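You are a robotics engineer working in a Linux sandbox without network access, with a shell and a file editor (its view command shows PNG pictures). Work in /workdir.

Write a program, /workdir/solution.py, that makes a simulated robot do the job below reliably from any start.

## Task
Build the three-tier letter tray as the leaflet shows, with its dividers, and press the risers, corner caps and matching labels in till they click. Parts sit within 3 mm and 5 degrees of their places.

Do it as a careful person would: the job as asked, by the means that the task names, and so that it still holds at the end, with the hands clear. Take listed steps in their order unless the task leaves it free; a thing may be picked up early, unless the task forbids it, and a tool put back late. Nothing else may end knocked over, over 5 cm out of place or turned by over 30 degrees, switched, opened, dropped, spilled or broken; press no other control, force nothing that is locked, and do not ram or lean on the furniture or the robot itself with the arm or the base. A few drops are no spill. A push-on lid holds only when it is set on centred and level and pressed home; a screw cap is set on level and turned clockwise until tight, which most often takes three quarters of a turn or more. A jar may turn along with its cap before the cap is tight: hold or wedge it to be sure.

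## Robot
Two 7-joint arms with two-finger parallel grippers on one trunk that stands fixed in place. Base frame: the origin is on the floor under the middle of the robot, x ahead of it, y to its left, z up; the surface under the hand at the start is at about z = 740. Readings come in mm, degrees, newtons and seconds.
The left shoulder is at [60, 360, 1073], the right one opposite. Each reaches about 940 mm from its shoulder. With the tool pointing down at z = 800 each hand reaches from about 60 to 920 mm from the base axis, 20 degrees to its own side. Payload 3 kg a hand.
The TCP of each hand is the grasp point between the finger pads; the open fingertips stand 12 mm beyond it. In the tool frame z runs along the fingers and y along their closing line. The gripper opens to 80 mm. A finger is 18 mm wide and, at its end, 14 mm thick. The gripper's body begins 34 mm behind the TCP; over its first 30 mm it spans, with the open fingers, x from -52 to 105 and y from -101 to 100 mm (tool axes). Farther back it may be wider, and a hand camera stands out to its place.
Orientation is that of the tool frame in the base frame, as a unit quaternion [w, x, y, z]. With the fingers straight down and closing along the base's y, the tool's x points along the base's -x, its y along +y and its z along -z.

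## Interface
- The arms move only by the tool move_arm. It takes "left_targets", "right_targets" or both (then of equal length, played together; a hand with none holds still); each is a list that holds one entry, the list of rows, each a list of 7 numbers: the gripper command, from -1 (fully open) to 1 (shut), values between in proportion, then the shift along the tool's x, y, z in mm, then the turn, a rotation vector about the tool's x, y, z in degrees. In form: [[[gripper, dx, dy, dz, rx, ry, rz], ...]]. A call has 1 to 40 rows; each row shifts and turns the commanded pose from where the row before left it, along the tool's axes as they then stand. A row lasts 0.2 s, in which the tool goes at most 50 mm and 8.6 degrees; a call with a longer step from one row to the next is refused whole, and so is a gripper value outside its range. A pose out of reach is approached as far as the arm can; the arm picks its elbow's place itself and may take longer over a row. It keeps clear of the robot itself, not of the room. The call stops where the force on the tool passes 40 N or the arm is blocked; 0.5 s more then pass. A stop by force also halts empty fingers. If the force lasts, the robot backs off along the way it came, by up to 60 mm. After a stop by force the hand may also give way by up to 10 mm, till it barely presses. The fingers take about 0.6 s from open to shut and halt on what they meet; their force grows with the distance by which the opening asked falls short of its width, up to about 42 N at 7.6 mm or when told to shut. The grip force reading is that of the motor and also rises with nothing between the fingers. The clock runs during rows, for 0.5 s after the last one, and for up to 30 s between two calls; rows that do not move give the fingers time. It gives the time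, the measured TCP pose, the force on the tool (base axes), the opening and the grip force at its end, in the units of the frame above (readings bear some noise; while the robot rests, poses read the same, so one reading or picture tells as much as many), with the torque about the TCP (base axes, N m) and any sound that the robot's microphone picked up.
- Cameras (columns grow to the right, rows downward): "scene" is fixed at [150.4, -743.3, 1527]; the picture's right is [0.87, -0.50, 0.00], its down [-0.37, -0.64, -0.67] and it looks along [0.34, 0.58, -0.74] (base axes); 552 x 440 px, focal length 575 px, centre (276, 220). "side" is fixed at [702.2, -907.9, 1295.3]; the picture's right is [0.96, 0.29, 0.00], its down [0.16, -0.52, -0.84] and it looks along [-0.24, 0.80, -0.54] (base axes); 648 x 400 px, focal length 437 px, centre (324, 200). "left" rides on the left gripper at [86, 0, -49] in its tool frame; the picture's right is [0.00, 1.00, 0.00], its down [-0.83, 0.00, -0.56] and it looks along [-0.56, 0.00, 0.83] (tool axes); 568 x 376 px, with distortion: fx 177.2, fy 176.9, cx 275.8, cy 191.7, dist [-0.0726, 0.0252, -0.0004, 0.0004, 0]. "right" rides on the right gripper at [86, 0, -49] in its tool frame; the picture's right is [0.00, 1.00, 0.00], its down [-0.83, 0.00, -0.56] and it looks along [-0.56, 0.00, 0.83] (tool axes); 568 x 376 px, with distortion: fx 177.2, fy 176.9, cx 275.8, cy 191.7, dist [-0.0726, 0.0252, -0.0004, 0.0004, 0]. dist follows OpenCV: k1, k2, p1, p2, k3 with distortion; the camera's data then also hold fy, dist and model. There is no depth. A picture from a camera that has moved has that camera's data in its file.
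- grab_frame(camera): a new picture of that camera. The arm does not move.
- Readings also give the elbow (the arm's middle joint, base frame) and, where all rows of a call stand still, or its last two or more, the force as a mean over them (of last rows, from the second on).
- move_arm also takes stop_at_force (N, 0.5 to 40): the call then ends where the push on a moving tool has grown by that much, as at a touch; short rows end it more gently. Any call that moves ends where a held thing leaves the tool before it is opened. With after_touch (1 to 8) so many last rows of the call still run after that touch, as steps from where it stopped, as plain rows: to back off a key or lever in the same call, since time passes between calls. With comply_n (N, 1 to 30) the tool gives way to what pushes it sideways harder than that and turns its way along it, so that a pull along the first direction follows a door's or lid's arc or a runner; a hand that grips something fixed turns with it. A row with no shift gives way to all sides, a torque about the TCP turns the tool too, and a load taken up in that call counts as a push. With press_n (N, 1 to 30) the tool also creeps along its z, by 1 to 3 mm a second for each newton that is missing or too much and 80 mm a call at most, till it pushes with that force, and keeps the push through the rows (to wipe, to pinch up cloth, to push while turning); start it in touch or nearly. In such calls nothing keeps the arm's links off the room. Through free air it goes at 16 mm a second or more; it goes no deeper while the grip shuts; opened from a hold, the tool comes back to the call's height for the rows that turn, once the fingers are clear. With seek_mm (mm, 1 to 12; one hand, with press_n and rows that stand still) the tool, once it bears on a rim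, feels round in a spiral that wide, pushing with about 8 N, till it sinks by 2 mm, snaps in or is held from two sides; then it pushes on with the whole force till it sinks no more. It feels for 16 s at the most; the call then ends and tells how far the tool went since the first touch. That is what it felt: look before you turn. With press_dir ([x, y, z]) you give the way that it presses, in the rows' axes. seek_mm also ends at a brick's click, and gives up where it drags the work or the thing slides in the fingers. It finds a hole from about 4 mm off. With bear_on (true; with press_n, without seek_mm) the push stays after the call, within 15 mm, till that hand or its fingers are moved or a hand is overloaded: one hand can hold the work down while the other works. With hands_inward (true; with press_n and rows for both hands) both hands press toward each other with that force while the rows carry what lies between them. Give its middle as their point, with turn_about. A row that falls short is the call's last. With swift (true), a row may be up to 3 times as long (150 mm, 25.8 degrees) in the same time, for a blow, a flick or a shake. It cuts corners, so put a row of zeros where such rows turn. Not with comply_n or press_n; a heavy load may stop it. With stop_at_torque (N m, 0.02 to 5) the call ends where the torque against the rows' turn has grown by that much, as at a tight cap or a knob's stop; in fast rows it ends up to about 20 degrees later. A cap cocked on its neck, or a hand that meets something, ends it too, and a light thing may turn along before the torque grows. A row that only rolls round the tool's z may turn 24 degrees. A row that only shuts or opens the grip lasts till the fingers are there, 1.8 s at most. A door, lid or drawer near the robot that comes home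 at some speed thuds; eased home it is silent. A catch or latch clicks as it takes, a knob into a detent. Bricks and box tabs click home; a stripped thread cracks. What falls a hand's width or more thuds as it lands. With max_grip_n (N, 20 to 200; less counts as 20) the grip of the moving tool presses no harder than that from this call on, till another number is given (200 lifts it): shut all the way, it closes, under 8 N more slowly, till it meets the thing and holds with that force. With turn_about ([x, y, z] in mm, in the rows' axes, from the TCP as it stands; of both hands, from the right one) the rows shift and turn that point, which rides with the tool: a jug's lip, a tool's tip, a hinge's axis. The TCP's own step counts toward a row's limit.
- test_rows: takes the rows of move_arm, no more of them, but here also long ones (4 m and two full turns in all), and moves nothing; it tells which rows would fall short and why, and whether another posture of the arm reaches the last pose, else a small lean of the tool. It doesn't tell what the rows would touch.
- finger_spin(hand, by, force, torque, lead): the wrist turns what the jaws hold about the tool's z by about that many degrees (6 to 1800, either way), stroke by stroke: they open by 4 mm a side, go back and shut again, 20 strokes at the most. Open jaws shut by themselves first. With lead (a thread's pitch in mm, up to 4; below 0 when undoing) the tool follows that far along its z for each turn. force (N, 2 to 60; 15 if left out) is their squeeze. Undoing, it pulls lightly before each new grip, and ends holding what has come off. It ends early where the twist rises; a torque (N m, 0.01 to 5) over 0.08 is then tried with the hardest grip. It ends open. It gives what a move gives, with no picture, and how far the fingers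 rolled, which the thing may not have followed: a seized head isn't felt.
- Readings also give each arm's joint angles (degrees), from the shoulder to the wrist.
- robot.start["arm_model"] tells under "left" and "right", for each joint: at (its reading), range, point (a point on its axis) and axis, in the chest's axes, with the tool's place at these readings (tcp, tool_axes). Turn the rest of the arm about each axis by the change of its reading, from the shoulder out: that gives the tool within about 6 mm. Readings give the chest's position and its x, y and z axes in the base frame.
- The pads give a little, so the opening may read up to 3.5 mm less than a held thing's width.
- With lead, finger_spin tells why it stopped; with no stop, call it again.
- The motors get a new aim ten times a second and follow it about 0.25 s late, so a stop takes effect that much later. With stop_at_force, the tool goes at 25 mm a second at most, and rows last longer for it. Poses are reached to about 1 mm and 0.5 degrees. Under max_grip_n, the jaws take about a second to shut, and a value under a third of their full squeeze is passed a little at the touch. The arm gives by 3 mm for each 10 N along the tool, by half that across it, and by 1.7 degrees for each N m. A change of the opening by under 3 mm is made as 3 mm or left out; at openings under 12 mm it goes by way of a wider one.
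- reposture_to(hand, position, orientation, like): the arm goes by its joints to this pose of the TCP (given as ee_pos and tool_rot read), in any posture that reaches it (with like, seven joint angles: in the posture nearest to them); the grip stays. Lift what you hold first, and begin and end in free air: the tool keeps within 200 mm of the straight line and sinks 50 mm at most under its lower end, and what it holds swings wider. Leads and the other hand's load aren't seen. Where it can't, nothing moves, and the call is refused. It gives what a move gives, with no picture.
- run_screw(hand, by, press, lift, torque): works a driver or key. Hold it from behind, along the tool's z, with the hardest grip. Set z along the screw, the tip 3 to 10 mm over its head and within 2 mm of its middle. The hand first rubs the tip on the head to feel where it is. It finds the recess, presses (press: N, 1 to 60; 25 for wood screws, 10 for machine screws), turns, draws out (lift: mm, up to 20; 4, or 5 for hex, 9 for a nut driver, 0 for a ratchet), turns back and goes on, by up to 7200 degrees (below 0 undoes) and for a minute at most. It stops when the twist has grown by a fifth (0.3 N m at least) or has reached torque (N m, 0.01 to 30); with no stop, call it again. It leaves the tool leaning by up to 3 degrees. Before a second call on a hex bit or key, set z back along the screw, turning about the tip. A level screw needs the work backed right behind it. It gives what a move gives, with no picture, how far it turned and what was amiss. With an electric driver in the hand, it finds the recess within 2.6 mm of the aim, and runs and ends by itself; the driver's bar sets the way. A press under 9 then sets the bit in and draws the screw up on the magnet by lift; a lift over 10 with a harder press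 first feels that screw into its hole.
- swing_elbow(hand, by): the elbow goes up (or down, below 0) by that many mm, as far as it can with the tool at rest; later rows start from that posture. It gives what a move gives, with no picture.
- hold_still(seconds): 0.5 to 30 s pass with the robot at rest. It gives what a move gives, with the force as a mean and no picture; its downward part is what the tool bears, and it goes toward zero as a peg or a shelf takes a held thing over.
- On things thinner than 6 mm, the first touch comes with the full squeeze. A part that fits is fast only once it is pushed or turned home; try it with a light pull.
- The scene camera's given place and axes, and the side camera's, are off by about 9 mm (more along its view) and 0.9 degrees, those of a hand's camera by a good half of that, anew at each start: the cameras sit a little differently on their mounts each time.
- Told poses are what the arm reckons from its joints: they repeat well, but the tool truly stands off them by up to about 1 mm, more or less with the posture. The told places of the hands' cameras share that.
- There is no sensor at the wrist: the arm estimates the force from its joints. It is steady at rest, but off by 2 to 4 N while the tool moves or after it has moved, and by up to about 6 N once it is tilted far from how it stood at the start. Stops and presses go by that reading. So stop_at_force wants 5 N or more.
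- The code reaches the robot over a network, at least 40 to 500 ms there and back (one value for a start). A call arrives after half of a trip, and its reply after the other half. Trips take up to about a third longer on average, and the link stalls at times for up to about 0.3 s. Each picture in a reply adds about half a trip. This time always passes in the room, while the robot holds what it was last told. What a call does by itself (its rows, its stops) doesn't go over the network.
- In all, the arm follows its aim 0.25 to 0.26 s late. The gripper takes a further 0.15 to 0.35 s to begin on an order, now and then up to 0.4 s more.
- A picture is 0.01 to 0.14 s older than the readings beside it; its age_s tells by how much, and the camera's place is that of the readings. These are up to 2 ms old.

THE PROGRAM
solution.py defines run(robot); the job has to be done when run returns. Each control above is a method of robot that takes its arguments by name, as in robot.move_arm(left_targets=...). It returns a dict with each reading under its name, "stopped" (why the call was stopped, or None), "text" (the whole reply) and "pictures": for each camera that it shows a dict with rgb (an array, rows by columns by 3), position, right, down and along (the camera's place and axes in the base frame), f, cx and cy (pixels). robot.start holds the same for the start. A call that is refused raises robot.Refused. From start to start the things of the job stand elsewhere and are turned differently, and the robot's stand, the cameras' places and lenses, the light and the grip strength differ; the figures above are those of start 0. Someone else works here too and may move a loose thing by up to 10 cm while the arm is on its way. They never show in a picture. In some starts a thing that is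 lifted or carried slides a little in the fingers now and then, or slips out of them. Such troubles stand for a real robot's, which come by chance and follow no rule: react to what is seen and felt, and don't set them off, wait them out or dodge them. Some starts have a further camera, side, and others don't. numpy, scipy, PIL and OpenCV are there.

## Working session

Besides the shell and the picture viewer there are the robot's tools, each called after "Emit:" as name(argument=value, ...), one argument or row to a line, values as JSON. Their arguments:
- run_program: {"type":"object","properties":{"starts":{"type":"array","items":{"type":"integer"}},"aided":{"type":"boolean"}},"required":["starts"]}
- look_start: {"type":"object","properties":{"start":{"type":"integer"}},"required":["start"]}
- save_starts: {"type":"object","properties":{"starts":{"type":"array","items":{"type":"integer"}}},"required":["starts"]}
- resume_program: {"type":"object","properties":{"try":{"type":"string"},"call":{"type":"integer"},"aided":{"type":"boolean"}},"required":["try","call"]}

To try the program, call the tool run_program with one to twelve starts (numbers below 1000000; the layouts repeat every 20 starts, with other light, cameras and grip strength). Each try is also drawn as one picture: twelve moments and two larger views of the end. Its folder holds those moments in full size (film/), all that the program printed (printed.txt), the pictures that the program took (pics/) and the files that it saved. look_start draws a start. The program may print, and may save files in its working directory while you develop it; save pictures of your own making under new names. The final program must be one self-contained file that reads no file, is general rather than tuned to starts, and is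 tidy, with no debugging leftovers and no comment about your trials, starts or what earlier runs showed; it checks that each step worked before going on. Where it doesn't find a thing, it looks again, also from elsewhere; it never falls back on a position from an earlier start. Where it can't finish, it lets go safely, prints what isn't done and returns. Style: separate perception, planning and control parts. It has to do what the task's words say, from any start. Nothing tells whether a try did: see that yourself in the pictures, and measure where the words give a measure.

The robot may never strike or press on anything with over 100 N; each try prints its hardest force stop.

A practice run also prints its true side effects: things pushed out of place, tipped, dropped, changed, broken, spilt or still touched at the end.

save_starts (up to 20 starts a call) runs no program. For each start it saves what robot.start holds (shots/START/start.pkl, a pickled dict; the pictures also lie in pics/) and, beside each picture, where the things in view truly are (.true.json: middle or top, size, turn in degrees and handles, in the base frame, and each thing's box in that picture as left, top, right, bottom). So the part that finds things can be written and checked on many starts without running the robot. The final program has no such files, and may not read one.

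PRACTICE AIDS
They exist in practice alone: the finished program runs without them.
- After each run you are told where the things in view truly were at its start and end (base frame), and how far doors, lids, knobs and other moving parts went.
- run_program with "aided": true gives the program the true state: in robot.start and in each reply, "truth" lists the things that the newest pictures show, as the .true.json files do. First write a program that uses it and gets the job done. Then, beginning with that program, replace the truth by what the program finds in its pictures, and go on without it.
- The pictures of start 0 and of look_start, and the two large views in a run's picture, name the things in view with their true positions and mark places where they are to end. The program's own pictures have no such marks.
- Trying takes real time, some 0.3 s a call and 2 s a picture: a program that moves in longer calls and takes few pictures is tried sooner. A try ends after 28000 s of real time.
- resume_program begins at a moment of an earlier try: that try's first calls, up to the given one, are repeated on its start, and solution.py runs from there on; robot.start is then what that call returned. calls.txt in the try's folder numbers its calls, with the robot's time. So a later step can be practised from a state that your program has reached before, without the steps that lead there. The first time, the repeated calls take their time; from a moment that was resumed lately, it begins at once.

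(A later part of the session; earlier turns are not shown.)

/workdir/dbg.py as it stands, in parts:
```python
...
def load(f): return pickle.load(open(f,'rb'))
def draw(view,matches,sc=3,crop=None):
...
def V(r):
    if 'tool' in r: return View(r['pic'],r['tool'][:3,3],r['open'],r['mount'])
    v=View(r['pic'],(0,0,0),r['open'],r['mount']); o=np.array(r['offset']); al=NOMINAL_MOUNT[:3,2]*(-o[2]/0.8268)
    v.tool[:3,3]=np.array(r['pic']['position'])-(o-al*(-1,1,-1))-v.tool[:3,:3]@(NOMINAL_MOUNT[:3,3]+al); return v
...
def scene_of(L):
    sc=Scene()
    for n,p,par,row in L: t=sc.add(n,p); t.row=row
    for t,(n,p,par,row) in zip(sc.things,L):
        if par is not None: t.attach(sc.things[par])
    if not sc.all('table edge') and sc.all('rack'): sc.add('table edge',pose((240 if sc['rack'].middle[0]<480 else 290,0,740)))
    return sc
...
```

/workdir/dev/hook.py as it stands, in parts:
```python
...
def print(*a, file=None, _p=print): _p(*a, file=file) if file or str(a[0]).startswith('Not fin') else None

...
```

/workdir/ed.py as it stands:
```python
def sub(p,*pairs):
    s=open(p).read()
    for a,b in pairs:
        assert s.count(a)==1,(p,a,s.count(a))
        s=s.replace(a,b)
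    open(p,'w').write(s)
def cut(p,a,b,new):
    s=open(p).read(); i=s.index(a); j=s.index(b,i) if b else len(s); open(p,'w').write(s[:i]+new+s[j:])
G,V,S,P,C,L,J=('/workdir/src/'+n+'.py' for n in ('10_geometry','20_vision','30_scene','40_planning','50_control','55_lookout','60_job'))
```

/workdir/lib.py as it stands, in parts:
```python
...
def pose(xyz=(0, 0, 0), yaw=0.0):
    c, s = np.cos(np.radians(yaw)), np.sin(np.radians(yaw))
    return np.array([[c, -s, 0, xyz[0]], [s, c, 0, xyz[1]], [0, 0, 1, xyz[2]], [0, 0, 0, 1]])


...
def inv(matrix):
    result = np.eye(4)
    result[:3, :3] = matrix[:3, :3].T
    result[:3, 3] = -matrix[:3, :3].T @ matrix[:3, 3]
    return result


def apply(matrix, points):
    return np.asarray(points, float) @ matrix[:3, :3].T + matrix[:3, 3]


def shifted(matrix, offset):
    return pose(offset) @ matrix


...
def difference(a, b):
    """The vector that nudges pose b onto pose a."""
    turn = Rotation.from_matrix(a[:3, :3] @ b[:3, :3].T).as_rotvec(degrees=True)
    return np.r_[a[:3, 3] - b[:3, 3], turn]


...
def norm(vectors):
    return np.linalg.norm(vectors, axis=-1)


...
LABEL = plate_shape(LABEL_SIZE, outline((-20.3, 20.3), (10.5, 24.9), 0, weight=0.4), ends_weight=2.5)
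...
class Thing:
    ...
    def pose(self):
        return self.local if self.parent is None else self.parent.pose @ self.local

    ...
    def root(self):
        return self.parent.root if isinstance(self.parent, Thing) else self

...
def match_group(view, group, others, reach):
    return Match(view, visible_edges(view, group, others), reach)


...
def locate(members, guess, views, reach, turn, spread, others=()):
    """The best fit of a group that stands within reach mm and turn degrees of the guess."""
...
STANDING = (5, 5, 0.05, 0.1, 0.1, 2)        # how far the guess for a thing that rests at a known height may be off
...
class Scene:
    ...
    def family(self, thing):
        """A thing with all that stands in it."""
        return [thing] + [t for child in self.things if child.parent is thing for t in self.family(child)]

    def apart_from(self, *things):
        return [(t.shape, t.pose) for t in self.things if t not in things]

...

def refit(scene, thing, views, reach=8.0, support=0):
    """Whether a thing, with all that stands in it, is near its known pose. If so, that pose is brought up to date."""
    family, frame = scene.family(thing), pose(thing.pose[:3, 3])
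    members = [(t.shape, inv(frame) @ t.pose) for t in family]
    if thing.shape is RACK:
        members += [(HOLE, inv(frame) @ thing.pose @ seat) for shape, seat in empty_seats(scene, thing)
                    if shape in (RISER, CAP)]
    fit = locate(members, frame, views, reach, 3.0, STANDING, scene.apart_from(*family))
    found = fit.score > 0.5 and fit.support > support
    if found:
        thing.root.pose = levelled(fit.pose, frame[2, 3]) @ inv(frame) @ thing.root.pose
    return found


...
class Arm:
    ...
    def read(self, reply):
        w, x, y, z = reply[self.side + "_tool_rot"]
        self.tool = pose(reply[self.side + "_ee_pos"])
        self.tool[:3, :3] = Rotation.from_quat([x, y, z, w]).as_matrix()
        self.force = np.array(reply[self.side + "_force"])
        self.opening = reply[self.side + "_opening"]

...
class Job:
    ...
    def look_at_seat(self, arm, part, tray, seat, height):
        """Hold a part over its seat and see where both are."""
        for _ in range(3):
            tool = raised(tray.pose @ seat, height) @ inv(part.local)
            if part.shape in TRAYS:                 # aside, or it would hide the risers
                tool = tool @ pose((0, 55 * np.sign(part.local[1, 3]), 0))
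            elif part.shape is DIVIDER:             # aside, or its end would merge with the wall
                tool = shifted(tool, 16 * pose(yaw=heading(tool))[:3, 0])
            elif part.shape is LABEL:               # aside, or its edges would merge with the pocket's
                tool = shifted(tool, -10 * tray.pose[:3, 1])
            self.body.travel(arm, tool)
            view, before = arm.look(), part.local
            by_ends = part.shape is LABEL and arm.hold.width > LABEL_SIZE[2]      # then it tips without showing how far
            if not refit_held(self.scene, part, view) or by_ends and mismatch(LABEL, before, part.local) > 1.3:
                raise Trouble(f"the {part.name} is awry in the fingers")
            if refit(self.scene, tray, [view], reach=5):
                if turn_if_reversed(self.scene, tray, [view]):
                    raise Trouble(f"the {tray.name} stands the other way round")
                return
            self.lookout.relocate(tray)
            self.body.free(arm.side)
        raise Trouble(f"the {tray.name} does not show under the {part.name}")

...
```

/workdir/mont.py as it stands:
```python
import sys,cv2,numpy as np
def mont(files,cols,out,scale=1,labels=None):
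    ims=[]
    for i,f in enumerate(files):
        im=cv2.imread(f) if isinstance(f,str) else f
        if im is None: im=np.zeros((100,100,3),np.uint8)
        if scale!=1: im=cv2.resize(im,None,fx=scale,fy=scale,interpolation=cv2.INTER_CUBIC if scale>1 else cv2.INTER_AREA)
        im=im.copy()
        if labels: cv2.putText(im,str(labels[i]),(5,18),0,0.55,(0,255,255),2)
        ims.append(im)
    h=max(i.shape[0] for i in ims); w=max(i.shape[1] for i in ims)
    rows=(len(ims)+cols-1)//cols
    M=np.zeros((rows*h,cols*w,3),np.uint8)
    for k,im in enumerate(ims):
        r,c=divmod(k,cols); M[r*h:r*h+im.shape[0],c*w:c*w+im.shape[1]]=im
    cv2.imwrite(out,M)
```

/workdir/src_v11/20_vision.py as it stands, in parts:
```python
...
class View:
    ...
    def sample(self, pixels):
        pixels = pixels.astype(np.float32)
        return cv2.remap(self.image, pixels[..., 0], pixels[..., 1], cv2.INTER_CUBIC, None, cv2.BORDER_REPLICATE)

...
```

```bash
cd /workdir && sed -n '1,215p' src/20_vision.py
```

```text
# ====================================================================== perception

NOMINAL_MOUNT = np.array([[0, -0.8268, -0.5625, 86.0], [1, 0, 0, 0], [0, -0.5625, 0.8268, -48.3], [0, 0, 0, 1]])
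DIRECTIONS = np.radians(np.arange(8) * 22.5)
# Ways in which an edge may run in space; the level ones come first.
WAYS = np.array([(pose(yaw=yaw) @ pitched(rise))[:3, 0] for rise, step in ((0, 22.5), (30, 30), (60, 60), (90, 360))
                 for yaw in np.arange(0, 360 if rise else 180, step)])
COARSE, FINE = (8, 6, 4, 3, 2, 1.5, 1.5), (3, 2, 1.5, 1.5)


class View:
    """One picture of a hand's camera, taken with the TCP at position. mount is where the camera sits on the tool."""

    def __init__(self, picture, position, opening, mount=NOMINAL_MOUNT):
        axes = np.c_[picture["right"], picture["down"], picture["along"]]
        self.tool = pose(position)
        self.tool[:3, :3] = Rotation.from_matrix(axes @ NOMINAL_MOUNT[:3, :3].T).as_matrix()
        self.told = self.tool
        self.mount, self.fingers = mount, fingers(round(opening, 1))
        self.image = np.asarray(picture["rgb"], np.float32)
        self.focal = np.array([picture["f"], picture.get("fy", picture["f"])])
        self.centre = np.array([picture["cx"], picture["cy"]]) - 0.5
        self.lens = np.array(picture.get("dist", np.zeros(5)), float)
        self.blank = np.zeros(self.image.shape[:2], bool)

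    @property
    def camera(self):
        return self.tool @ self.mount

    def project(self, points):
        local = apply(inv(self.camera), points)
        depth = np.maximum(local[..., 2], 0.3 * norm(local[..., :2]) + 1e-6)
        x, y = local[..., 0] / depth, local[..., 1] / depth
        k1, k2, p1, p2, k3 = self.lens
        r2 = x * x + y * y
        scale = 1 + r2 * (k1 + r2 * (k2 + r2 * k3))
        return np.stack([x * scale + 2 * p1 * x * y + p2 * (r2 + 2 * x * x),
                         y * scale + p1 * (r2 + 2 * y * y) + 2 * p2 * x * y], -1) * self.focal + self.centre

    def on_level(self, pixels, z):
        """Where the rays of these pixels meet the height z."""
        if not len(pixels):
            return np.zeros((0, 3))
        flat = cv2.undistortPoints(((pixels - self.centre) / self.focal)[:, None], np.eye(3), self.lens)[:, 0]
        rays = np.c_[flat, np.ones(len(flat))] @ self.camera[:3, :3].T
        return self.camera[:3, 3] + rays * (z - self.camera[2, 3]) / np.minimum(rays[:, 2:], -1e-3)

    def sample(self, pixels):
        pixels = pixels.astype(np.float32)
        return cv2.remap(self.image, pixels[..., 0], pixels[..., 1], cv2.INTER_CUBIC, None, cv2.BORDER_REPLICATE)

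    def colours(self, points):
        return self.sample(self.project(points)[None])[0]

    def sees(self, points, blockers=(), hand_margin=0.7):
        """Which points lie in the picture, behind neither the hand nor the (shape, pose, margin) given."""
        pixels, eye = self.project(points), self.camera[:3, 3]
        seen = ((pixels > 3) & (pixels < np.array(self.image.shape[1::-1]) - 4)).all(1)
        seen[seen] = ~self.blank[tuple(np.rint(pixels[seen]).astype(int).T[::-1])]
        for shape, where, margin in [(PALM, self.tool, hand_margin), (self.fingers, self.tool, hand_margin), *blockers]:
            if seen.any():
                back = inv(where)
                seen[seen] = ~shape.hides(apply(back, eye), apply(back, points[seen]), margin)
        return seen

    def edginess(self):
        """For each of eight directions, how clearly an edge runs that way through each pixel (0 to 255)."""
        smooth = cv2.GaussianBlur(self.image, (0, 0), 0.6)
        dx, dy = (cv2.Sobel(smooth, -1, *order, scale=1 / 8) for order in ((1, 0), (0, 1)))
        xx, xy, yy = (dx * dx).sum(2), (dx * dy).sum(2), (dy * dy).sum(2)
        total = xx + yy + max(36.0, 12 * float(np.median(xx + yy)))
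        return np.array([np.clip(255 * ((yy - xx) * np.cos(2 * a) - 2 * xy * np.sin(2 * a)) / total, 0, 255)
                         for a in DIRECTIONS], np.uint8)

    def without(self, placed_shapes):
        """A copy of this view that is blind to the hand and to the edges of these shapes."""
        rows, columns = self.image.shape[:2]
        pixels = np.stack(np.meshgrid(np.arange(2.0, columns, 4), np.arange(2.0, rows, 4)), -1)
        boards = [(shape, where, 5) for shape, where in placed_shapes if shape is LEAFLET]
        hidden = ~self.sees(self.on_level(pixels.reshape(-1, 2), TABLE_Z), boards, hand_margin=1.5)
        blank = cv2.resize(hidden.reshape(pixels.shape[:2]).astype(np.uint8), (columns, rows))
        wires = np.vstack([apply(where, np.r_[shape.wires, shape.edges.point] if shape.edges else shape.wires)
                           for shape, where in placed_shapes])
        wires = wires[self.sees(wires, [(shape, where, -1) for shape, where in placed_shapes])]
        blank[tuple(np.rint(self.project(wires)).astype(int).T[::-1])] = 1
        other = copy.copy(self)
        other.blank = cv2.dilate(blank, np.ones((5, 5))) > 0
        other.edginess = self.edginess * ~other.blank
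        return other

    def edge_grid(self, xs, ys, z, ways=WAYS[:8]):
        """The edginess of a level grid of points, for each of the ways in which an edge might run through them."""
        points = np.stack(np.meshgrid(xs, ys, [z], indexing="ij"), -1)[:, :, 0]
        pixels, sight = self.project(points), points - self.camera[:3, 3]
        along_x, along_y = np.gradient(pixels, axis=(0, 1))
        along_z = (sight[..., :1] * along_x + sight[..., 1:2] * along_y) / np.maximum(-sight[..., 2:], 1)
        size = np.array(self.image.shape[1::-1])
        inside = ((pixels > 1) & (pixels < size - 2)).all(-1)
        grid = np.zeros((len(ways), *inside.shape), np.uint8)
        if inside.any():
            blur = np.ones([1 + 2 * int(np.percentile(norm(along_x[inside]), 80) / 2)] * 2, np.uint8)
            edginess = np.array([cv2.dilate(channel, blur) for channel in self.edginess])
            slopes = np.stack([along_x[inside], along_y[inside], along_z[inside]]).astype(np.float32)
            column, row = np.rint(pixels[inside]).astype(int).T
            grid[:, inside] = edginess[direction_of(np.tensordot(ways.astype(np.float32), slopes, 1)), row, column]
        return grid


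def direction_of(vectors):
    return np.rint(np.arctan2(vectors[..., 1], vectors[..., 0]) / DIRECTIONS[1]).astype(int) % 8


class Match:
    """Model edges compared with a picture: how far across each lies the picture's nearest edge."""

    def __init__(self, view, edges, reach):
        self.point = edges.point
        self.pixel = view.project(edges.point)
        slope = np.stack([view.project(edges.point + 0.05 * axis) - self.pixel for axis in np.eye(3)], -1) / 0.05
        along = np.einsum("nij,nj->ni", slope, edges.tangent)
        length = norm(along) + 1e-9
        self.normal = np.c_[along[:, 1], -along[:, 0]] / length[:, None]
        self.slope = np.einsum("ni,nij->nj", self.normal, slope)
        to_twin = (self.slope * edges.twin).sum(1)
        self.inward = np.sign(to_twin)
        blurred = np.where(norm(edges.twin) > 0, np.clip((np.abs(to_twin) - 1.5) / 2.5, 0.2, 1) ** 2, 1)
        self.share = edges.weight * np.minimum(length, 1.5)
        self.offset, self.contrast = self._search(view, np.sign((self.slope * edges.dark).sum(1)), reach)
        self.weight = self.share * self.contrast ** 2 / (self.contrast ** 2 + 15 ** 2) * (blurred if reach < 3.5 else 1)

    def _search(self, view, dark_side, reach):
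        if not len(self.point):
            return np.zeros(0), np.zeros(0)
        steps = np.arange(-reach - 1.0, reach + 1.01, 0.5)
        line = self.pixel[:, None] + steps[:, None] * self.normal[:, None]
        sideways = self.normal[:, None, ::-1] * (-1, 1)
        profile = sum(view.sample(line + k * sideways) for k in (-0.8, 0, 0.8)) / 3
        change = profile[:, 2:] - profile[:, :-2]
        strength, steps = norm(change), steps[1:-1]
        middle = strength[:, 1:-1]
        peak = (middle >= strength[:, 2:]) & (middle > strength[:, :-2])
        peak &= change[:, 1:-1].sum(2) * dark_side[:, None] <= 0
        merit = peak * np.sqrt(middle) * np.exp(-(steps[1:-1] / reach) ** 2)
        best, rows = merit.argmax(1) + 1, np.arange(len(merit))
        before, at, after = (strength[rows, best + k] for k in (-1, 0, 1))
        offset = steps[best] + 0.25 * (before - after) / np.minimum(before - 2 * at + after, -1e-6)
        found = merit.max(1) > 0
        return offset * found, at * found

    def jacobian(self, frame):
        """Pixels per mm and per degree of the model's motion, along and about the axes of frame."""
        slope = self.slope @ frame[:3, :3]
        return np.c_[slope, np.radians(np.cross(apply(inv(frame), self.point), slope))]

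    @property
    def agreeing(self):
        return (self.share * (np.abs(self.offset) < 0.7) * np.clip(self.contrast / 8 - 0.5, 0, 1)).sum()


def solve_robustly(jacobian, offset, weight, reach, drift, spread):
    """The step that best explains the offsets, given how far each unknown has drifted and may spread."""
    step, prior = np.zeros(len(spread)), 1 / np.asarray(spread, float) ** 2
    for _ in range(6):
        trust = weight / (1 + ((offset - jacobian @ step) / (0.3 * reach)) ** 2) / 0.5 ** 2
        information = jacobian.T @ (jacobian * trust[:, None]) + np.diag(prior)
        step = np.linalg.solve(information, jacobian.T @ (trust * offset) - prior * drift)
    return step


def own_edges(view, shape, where):
    """The edges of a shape that face a camera."""
    eye = apply(inv(where), view.camera[:3, 3])
    edges = shape.edges_from(eye)
    return edges.only(~shape.hides(eye, edges.point, -0.3)).moved(where)


def visible_edges(view, group, others):
    """The edges of the (shape, pose) pairs in group that neither they nor the others hide."""
    eye = view.camera[:3, 3]
    edges = Edges.join([shape.edges_from(apply(inv(where), eye)).moved(where) for shape, where in group])
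    blockers = [(s, p, -0.3) for s, p in group] + [(s, p, 1.2) for s, p in others]
    return edges.only(view.sees(edges.point, blockers))


def match_group(view, group, others, reach):
    return Match(view, visible_edges(view, group, others), reach)


def match_pads(view, reach):
    return Match(view, view.fingers.edges.moved(view.tool), reach)


class Fit:
    """The pose at which a rigid group of shapes best agrees with some views.

    members are (shape, pose in the group); spread is how far the guess may be off, along and
    about its own axes. Narrow faces may all look a little too wide or too thin, which is a
    seventh unknown. score is the share of the visible edges that the pictures confirm.
    """

    def __init__(self, members, guess, views, spread, reaches=FINE, others=()):
        self.pose = guess
        for reach in reaches:
            group = [(shape, self.pose @ local) for shape, local in members]
            matches = [match_group(view, group, others, reach) for view in views]
            self.pose = self.pose @ twist(solve_robustly(
                np.vstack([np.c_[m.jacobian(self.pose), m.inward] for m in matches]),
                np.concatenate([m.offset for m in matches]), np.concatenate([m.weight for m in matches]),
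                reach, np.r_[untwist(inv(guess) @ self.pose), 0], np.r_[spread, 0.3]))
        self.support = sum(m.agreeing for m in matches)
        self.score = self.support / max(sum(m.share.sum() for m in matches), 1.0)
        self.merit = self.score * self.support / (self.support + 20)
```

```bash
cd /workdir && cat > t130.py <<'E'
from dbg import *
import types,sys
ims=[cv2.resize(cv2.imread('runs/042_start531/pics/711_left.png'),None,fx=1,fy=1),cv2.imread('runs/042_start531/pics/852_left.png')]
for d,c in (('037_start502',592),('041_start523',847),('036_start486',794),('034_start463',576)):
    r=load(f'runs/{d}/v{c:04d}.pkl'); v=V(r); sc=scene_of(r['scene']); tray=sc['cream tray']
    fam=sc.family(tray); frame=pose(tray.pose[:3,3]); mem=[(t.shape,inv(frame)@t.pose) for t in fam]
    fit=locate(mem,frame,[v],5,3.0,STANDING,sc.apart_from(*fam))
    m=match_group(v,[(s,fit.pose@l) for s,l in mem],sc.apart_from(*fam),1.5)
    print(d,round(fit.score,2),round(fit.support),difference(fit.pose,frame))
    ims.append(cv2.resize(draw(v,[m],2),None,fx=.5,fy=.5,interpolation=cv2.INTER_AREA))
cv2.imwrite('v/a.png',np.vstack([np.hstack(ims[i:i+2]) for i in (0,2,4)]))
E
python3 t130.py
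```

```text
037_start502 0.52 228 [-0.61  0.62 -0.02  0.08  0.09 -0.15]
041_start523 0.49 285 [-0.06 -1.67  0.07  0.16  0.09 -0.31]
036_start486 0.56 297 [ 0.07  0.42 -0.04  0.17 -0.07  0.12]
034_start463 0.52 299 [-1.    0.22 -0.04  0.01 -0.13 -0.08]
```

View /workdir/v/a.png

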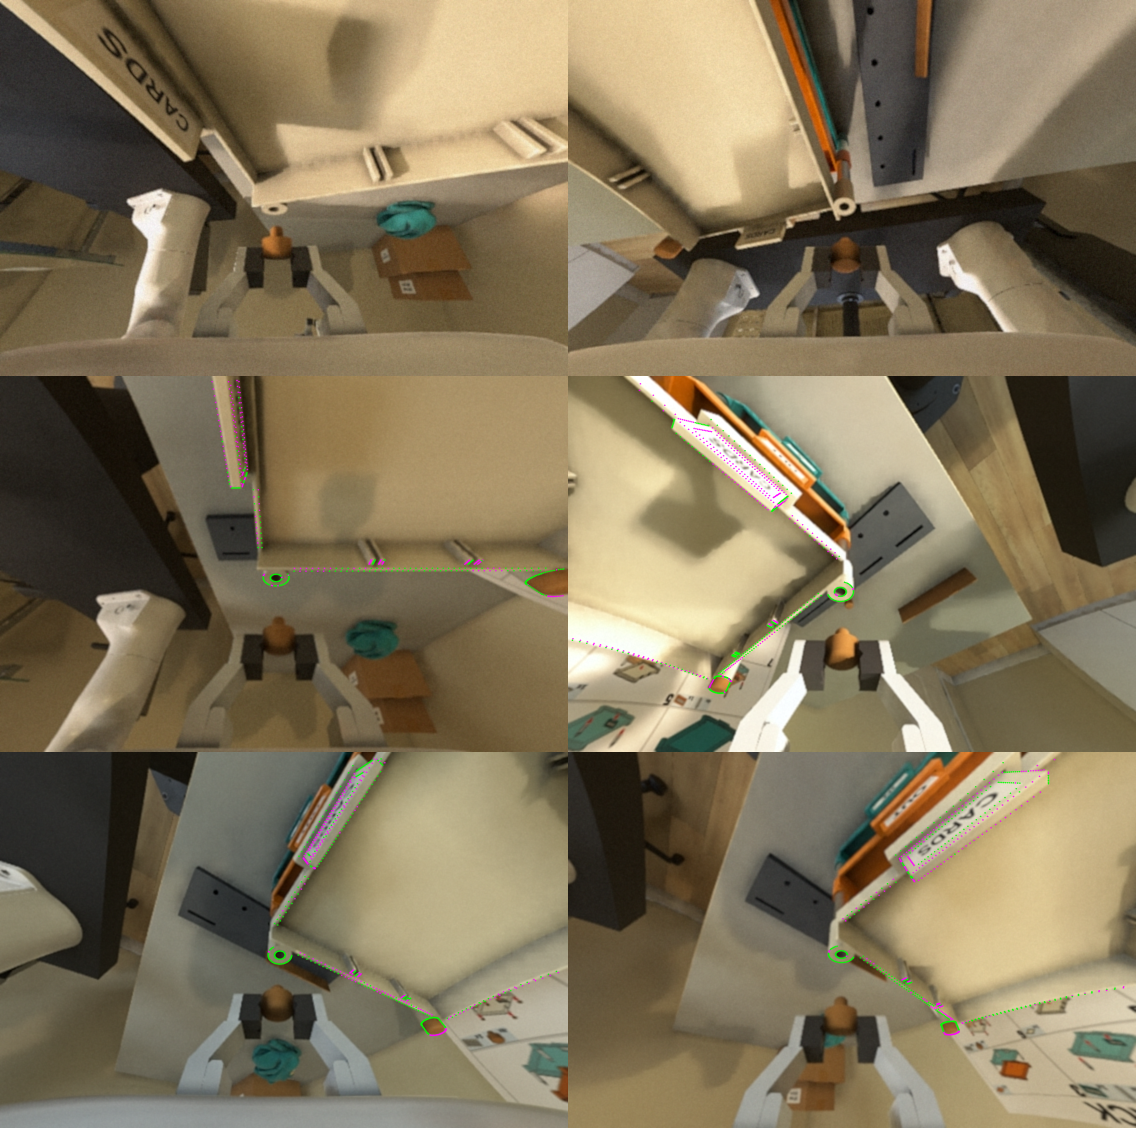

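```bash
cd /workdir && cat > t131.py <<'E'
from dbg import *
import glob,re,os,multiprocessing as mp,random
I=[]
for f in sorted(glob.glob('runs/03[2-9]_*/log.txt')+glob.glob('runs/04*/log.txt')):
    if '461' in f: continue
    t=open(f).read()
    for m in re.finditer(r'\[(\d+)\]   held (\w+ ?\w*) \[.*\n\[\d+\]   refit (\w+) tray \[.*?\] (\S+) (\S+)',t):
        p=os.path.dirname(f)+f'/v{int(m[1]):04d}.pkl'
        if os.path.exists(p) and (float(m[4])<0.62 or hash(p)%6==0): I.append((p,m[3],m[2]))
def one(a):
    p,col,held=a; r=load(p); v=V(r); sc=scene_of(r['scene']); tray=sc[col+' tray']; out=[]
    if not any(t.shape is LABEL for t in sc.family(tray)): return None
    for keep in (True,False):
        fam=[t for t in sc.family(tray) if keep or t.shape is not LABEL]; frame=pose(tray.pose[:3,3])
        fit=locate([(t.shape,inv(frame)@t.pose) for t in fam],frame,[v],5,3.0,STANDING,sc.apart_from(*fam)); out.append(fit)
    T=r['tool'][:3,3]; loc=apply(inv(out[0].pose),(*T[:2],tray.pose[2,3]+30))
    return p[5:17]+p[-9:-4],col,held.split()[-1],round(out[0].score,2),round(out[1].score,2),round(out[1].support),round(norm((apply(out[0].pose,loc)-apply(out[1].pose,loc))[:2]),2)
R=[r for r in mp.Pool(2).map(one,I,8) if r]
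import collections; S=collections.defaultdict(list)
for r in R: S[r[1:3]].append(r)
for k,v in S.items(): print(k,len(v),np.percentile([x[3] for x in v],(0,5,25,50)),np.percentile([x[4] for x in v],(0,5,25,50)),'shift',np.percentile([x[6] for x in v],(50,90,100)))
for r in sorted(R,key=lambda r:r[4])[:14]: print(*r)
E
OMP_NUM_THREADS=1 python3 t131.py
```

```text
('teal', 'riser') 41 [0.55 0.57 0.63 0.75] [0.55 0.56 0.66 0.78] shift [0.08 0.24 0.45]
('orange', 'riser') 53 [0.53 0.56 0.62 0.71] [0.57 0.6  0.67 0.78] shift [0.14 0.4  0.96]
('orange', 'tray') 16 [0.63 0.68 0.76 0.79] [0.63 0.68 0.76 0.79] shift [0. 0. 0.]
('cream', 'cap') 52 [0.49 0.52 0.59 0.69] [0.57 0.59 0.68 0.79] shift [0.19 1.53 2.49]
('cream', 'divider') 59 [0.09 0.46 0.55 0.72] [0.11 0.32 0.51 0.73] shift [0.07 0.23 8.09]
('teal', 'tray') 14 [0.65 0.66 0.76 0.82] [0.65 0.66 0.76 0.82] shift [0. 0. 0.]
037_start497v0629 cream divider 0.09 0.11 52 1.96
037_start497v0599 cream divider 0.12 0.12 75 0.97
039_start497v0610 cream divider 0.2 0.16 108 8.09
034_start463v0773 cream divider 0.5 0.34 332 0.89
034_start463v0787 cream divider 0.5 0.4 387 0.22
034_start463v0800 cream divider 0.49 0.4 393 0.08
034_start463v0824 cream divider 0.5 0.41 396 0.21
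034_start463v0759 cream divider 0.55 0.44 430 0.23
034_start463v0750 cream divider 0.54 0.45 448 0.17
034_start463v0838 cream divider 0.54 0.46 436 0.09
034_start463v0686 cream divider 0.54 0.47 491 0.1
034_start463v0814 cream divider 0.53 0.47 466 0.07
034_start463v0736 cream divider 0.52 0.48 486 0.25
034_start463v0677 cream divider 0.55 0.5 515 0.08
```

```bash
cd /workdir && cat > t132.py <<'E'
from dbg import *
import glob,re,os,multiprocessing as mp,random
I=[]
for f in sorted(glob.glob('runs/03[6-9]_*/log.txt')+glob.glob('runs/04*/log.txt')):
    t=open(f).read()
    for m in re.finditer(r'\[(\d+)\]   held (\w+ ?\w*) \[.*\n\[\d+\]   refit (\w+) tray \[.*?\] (\S+) (\S+)',t):
        p=os.path.dirname(f)+f'/v{int(m[1]):04d}.pkl'
        if os.path.exists(p) and float(m[4])>0.6: I.append((p,m[3],m[2]))
random.seed(1); I=random.sample(I,300)
def one(a):
    p,col,held=a; r=load(p); v=V(r); sc=scene_of(r['scene']); tray=sc[col+' tray']; rng=np.random.default_rng(abs(hash(p))%1000)
    refit(sc,tray,[v],5); true=tray.pose; ang=rng.uniform(0,360); d=rng.uniform(6,25)
    tray.root.pose=shifted(tray.root.pose,pose(yaw=ang)[:3,0]*d)
    fam=sc.family(tray); frame=pose(tray.pose[:3,3])
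    fit=locate([(t.shape,inv(frame)@t.pose) for t in fam],frame,[v],5,3.0,STANDING,sc.apart_from(*fam))
    got=fit.pose@inv(frame)@tray.pose; loc=apply(inv(true),(*r['tool'][:2,3],true[2,3]+30))
    return held.split()[-1],round(fit.score,2),round(norm((apply(got,loc)-apply(true,loc))[:2]),1)
R=mp.Pool(2).map(one,I,8)
W=[r for r in R if r[2]>1.5]; print(len(W),np.percentile([r[1] for r in W],(50,75,90,95,99,100))); print(sorted(W,key=lambda r:-r[1])[:20])
E
OMP_NUM_THREADS=1 python3 t132.py | sed 's/np.float64//g'; grep -n "def locate" -A16 src/20_vision.py
```

```text
234 [0.32 0.38 0.45 0.5  0.63 0.67]
[('tray', (0.67), (7.7)), ('riser', (0.66), (5.3)), ('cap', (0.64), (4.7)), ('tray', (0.62), (9.2)), ('riser', (0.58), (5.7)), ('riser', (0.56), (5.9)), ('label', (0.54), (3.2)), ('label', (0.53), (3.7)), ('cap', (0.52), (8.3)), ('riser', (0.52), (5.1)), ('label', (0.51), (9.0)), ('cap', (0.51), (11.6)), ('riser', (0.5), (5.4)), ('label', (0.5), (4.8)), ('divider', (0.49), (2.7)), ('cap', (0.49), (4.3)), ('label', (0.49), (5.0)), ('divider', (0.48), (2.1)), ('label', (0.48), (5.7)), ('cap', (0.48), (6.4))]
304:def locate(members, guess, views, reach, turn, spread, others=()):
305-    """The best fit of a group that stands within reach mm and turn degrees of the guess."""
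306-    group = [(shape, guess @ local) for shape, local in members]
307-    templates = [(level_edges(visible_edges(view, group, others), 200), [view]) for view in views]
308-    distance = min(norm(view.camera[:3, 3] - e.point).min(initial=400) for (e, _), view in zip(templates, views))
309-    cell = max(distance / 130, reach / 12)
310-    unmoved = Fit(members, guess, views, spread, FINE, others)
311-    moved = max((Fit(members, g, views, spread, FINE, others) for g in sweep(templates, guess, reach, turn, cell, 4)),
312-                key=lambda fit: fit.merit)
313-    return moved if moved.merit > 1.08 * unmoved.merit else unmoved
314-
315-
316-def find_mount(views):
317-    """Where a camera roughly sits on its tool, from how its finger pads show."""
318-    pads = [(v, v.fingers.edges.only(slice(None, None, 3)).moved(v.tool), v.tool) for v in views]
319-    shift = best_shifts(pads, (21, 18, 21), 1.5)[0]
320-    for view in views:
```

```bash
cd /workdir && python3 - <<'E'
from ed import *
sub(S,("def refit(scene, thing, views, reach=8.0, support=0):","def refit(scene, thing, views, reach=8.0, support=0, least=0.5):"),
 ("found = fit.score > 0.5 and fit.support > support","found = fit.score > least and fit.support > support"))
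sub(J,('''        """Hold a part over its seat and see where both are."""
        for _ in range(3):
''','''        """Hold a part over its seat and see where both are. A tray that has just been found again may show faintly."""
        for least in (0.5, 0.35, 0.35):
'''),("if refit(self.scene, tray, [view], reach=5):","if refit(self.scene, tray, [view], reach=5, least=least):"))
E
cat dev/drops.py; grep -h -B1 -A0 "slipped" runs/03[2-9]_*/log.txt runs/04*/log.txt | grep -c slipped; ls -d runs/03[2-9]_* runs/04* | wc -l
```

```text
# dev only: let go of parts on purpose during a carry, to practise recovery
DROP = dict(riser=0.12, label=0.3, cap=0.2, divider=0.3, tray=0.3)
@wrap_(Job, '__init__')
def _(old, self, robot):
    old(self, robot); CUR['rng'] = np.random.default_rng(int(abs(robot.start['pictures']['left']['rgb'].astype(int).sum())) + globals().get('SALT', 0)); CUR['dropped'] = set()
@wrap_(Job, 'pick')
def _(old, self, part, plan):
    CUR['drop'] = len(self.steps) not in CUR['dropped'] and CUR['rng'].random() < DROP[part.name.split()[-1]]
    CUR['dropped'].add(len(self.steps)); return old(self, part, plan)
@wrap_(Body, 'travel')
def _(old, self, arm, goal):
    load = self.load(arm)
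    if not (load and CUR.get('drop')): return old(self, arm, goal)
    CUR['drop'] = False
    poses = between(arm.side, [arm.tool, *self.obstacles(arm).route(arm.side, arm.tool, goal, arm.opening, (load.shape, load.local))], 45.0)
    k = int(CUR['rng'].integers(1, len(poses))); poses = (poses + poses[-1:] * 3)[:k + 2]
    rows = arm._rows(poses)
    for r in rows[k - 1:]: r[0] = 1 - (arm.hold.width + 14) / 40
    for first in range(0, len(rows), 40): self.call('move_arm', **{arm.side + '_targets': [rows[first:first + 40]]})
    say('TROUBLE DROP', load.name, poses[k][:3, 3].round())
    arm.move(raised(arm.tool, 30)); arm.grip(0); raise Trouble('let go on purpose')
@wrap_(Job, 'do')
def _(old, self, step):
    try: old(self, step)
    except Lost:
        if 'tray' in step.name: raise
        say('TROUBLE SKIP', step.name)
        for p in [p for p in self.scene.strays() if p.name == step.name][:1]: self.scene.things.remove(p)
23
110
```

```bash
cd /workdir && cmp solution.py solution_v11.py && echo same && diff -r src src_v11; wc -l solution.py; ls; cat build.sh
```

```text
same
diff -r src/30_scene.py src_v11/30_scene.py
221c221
< def refit(scene, thing, views, reach=8.0, support=0, least=0.5):
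---
> def refit(scene, thing, views, reach=8.0, support=0):
229c229
<     found = fit.score > least and fit.support > support
---
>     found = fit.score > 0.5 and fit.support > support
diff -r src/60_job.py src_v11/60_job.py
132,133c132,133
<         """Hold a part over its seat and see where both are. A tray that has just been found again may show faintly."""
<         for least in (0.5, 0.35, 0.35):
---
>         """Hold a part over its seat and see where both are."""
>         for _ in range(3):
146c146
<             if refit(self.scene, tray, [view], reach=5, least=least):
---
>             if refit(self.scene, tray, [view], reach=5):
2608 solution.py
P0.pkl
build.sh
capcases.pkl
dbg.py
dev
div.pkl
e1.py
e2.py
e3.py
e4.py
e5.py
e6.py
ed.py
ends.py
eps.pkl
ev.py
fit0.py
geo.py
lab.pkl
lab_res.pkl
lg.py
lib.py
mont.py
p.out
pics
pk.py
prof.py
resume.sh
ris.pkl
risv.pkl
runs
sh.py
shots
show.py
solution.py
solution_v11.py
src
src_v1
src_v10
src_v11
src_v2
src_v3
src_v4
src_v5
src_v6
src_v7
src_v8
src_v9
start0
sv
t1.py
t10.py
t100.py
t101.py
t102.py
t103.py
t104.py
t105.py
t106.py
t107.py
t108.py
t109.py
t11.py
t110.py
t111.py
t112.py
t113.py
t114.py
t115.py
t116.py
t117.py
t118.py
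t119.py
t12.py
t120.py
t121.py
t122.py
t123.py
t124.py
t125.py
t126.py
t127.py
t128.py
t129.py
t13.py
t130.py
t131.py
t132.py
t14.py
t15.py
t16.py
t17.py
t18.py
t19.py
t2.py
t20.py
t21.py
t22.py
t23.py
t24.py
t25.py
t26.py
t3.py
t30.py
t31.py
t32.py
t4.py
t40.py
t41.py
t42.py
t43.py
t44.py
t45.py
t46.py
t47.py
t48.pkl
t48.py
t49.py
t5.py
t50.py
t51.py
t52.py
t53.py
t54.py
t55.py
t56.py
t57.py
t58.py
t59.py
t6.py
t60.py
t61.py
t62.py
t63.py
t64.py
t65.py
t66.py
t67.py
t68.py
t69.py
t7.py
t70.py
t71.py
t72.py
t73.py
t74.py
t75.out
t75.pkl
t75.py
t76.py
t77.py
t78.py
t79.out
t79.pkl
t79.py
t8.py
t80.py
t81.pkl
t81.py
t82.py
t83.py
t84.py
t9.py
t90.py
t91.py
t92.py
t93.py
t94.py
t95.py
t96.py
t97.py
t98.py
t99.py
top.py
v
#!/bin/bash
cd /workdir; cat src/*.py "$@" > solution.py; cat src/*.py > lib.py
```

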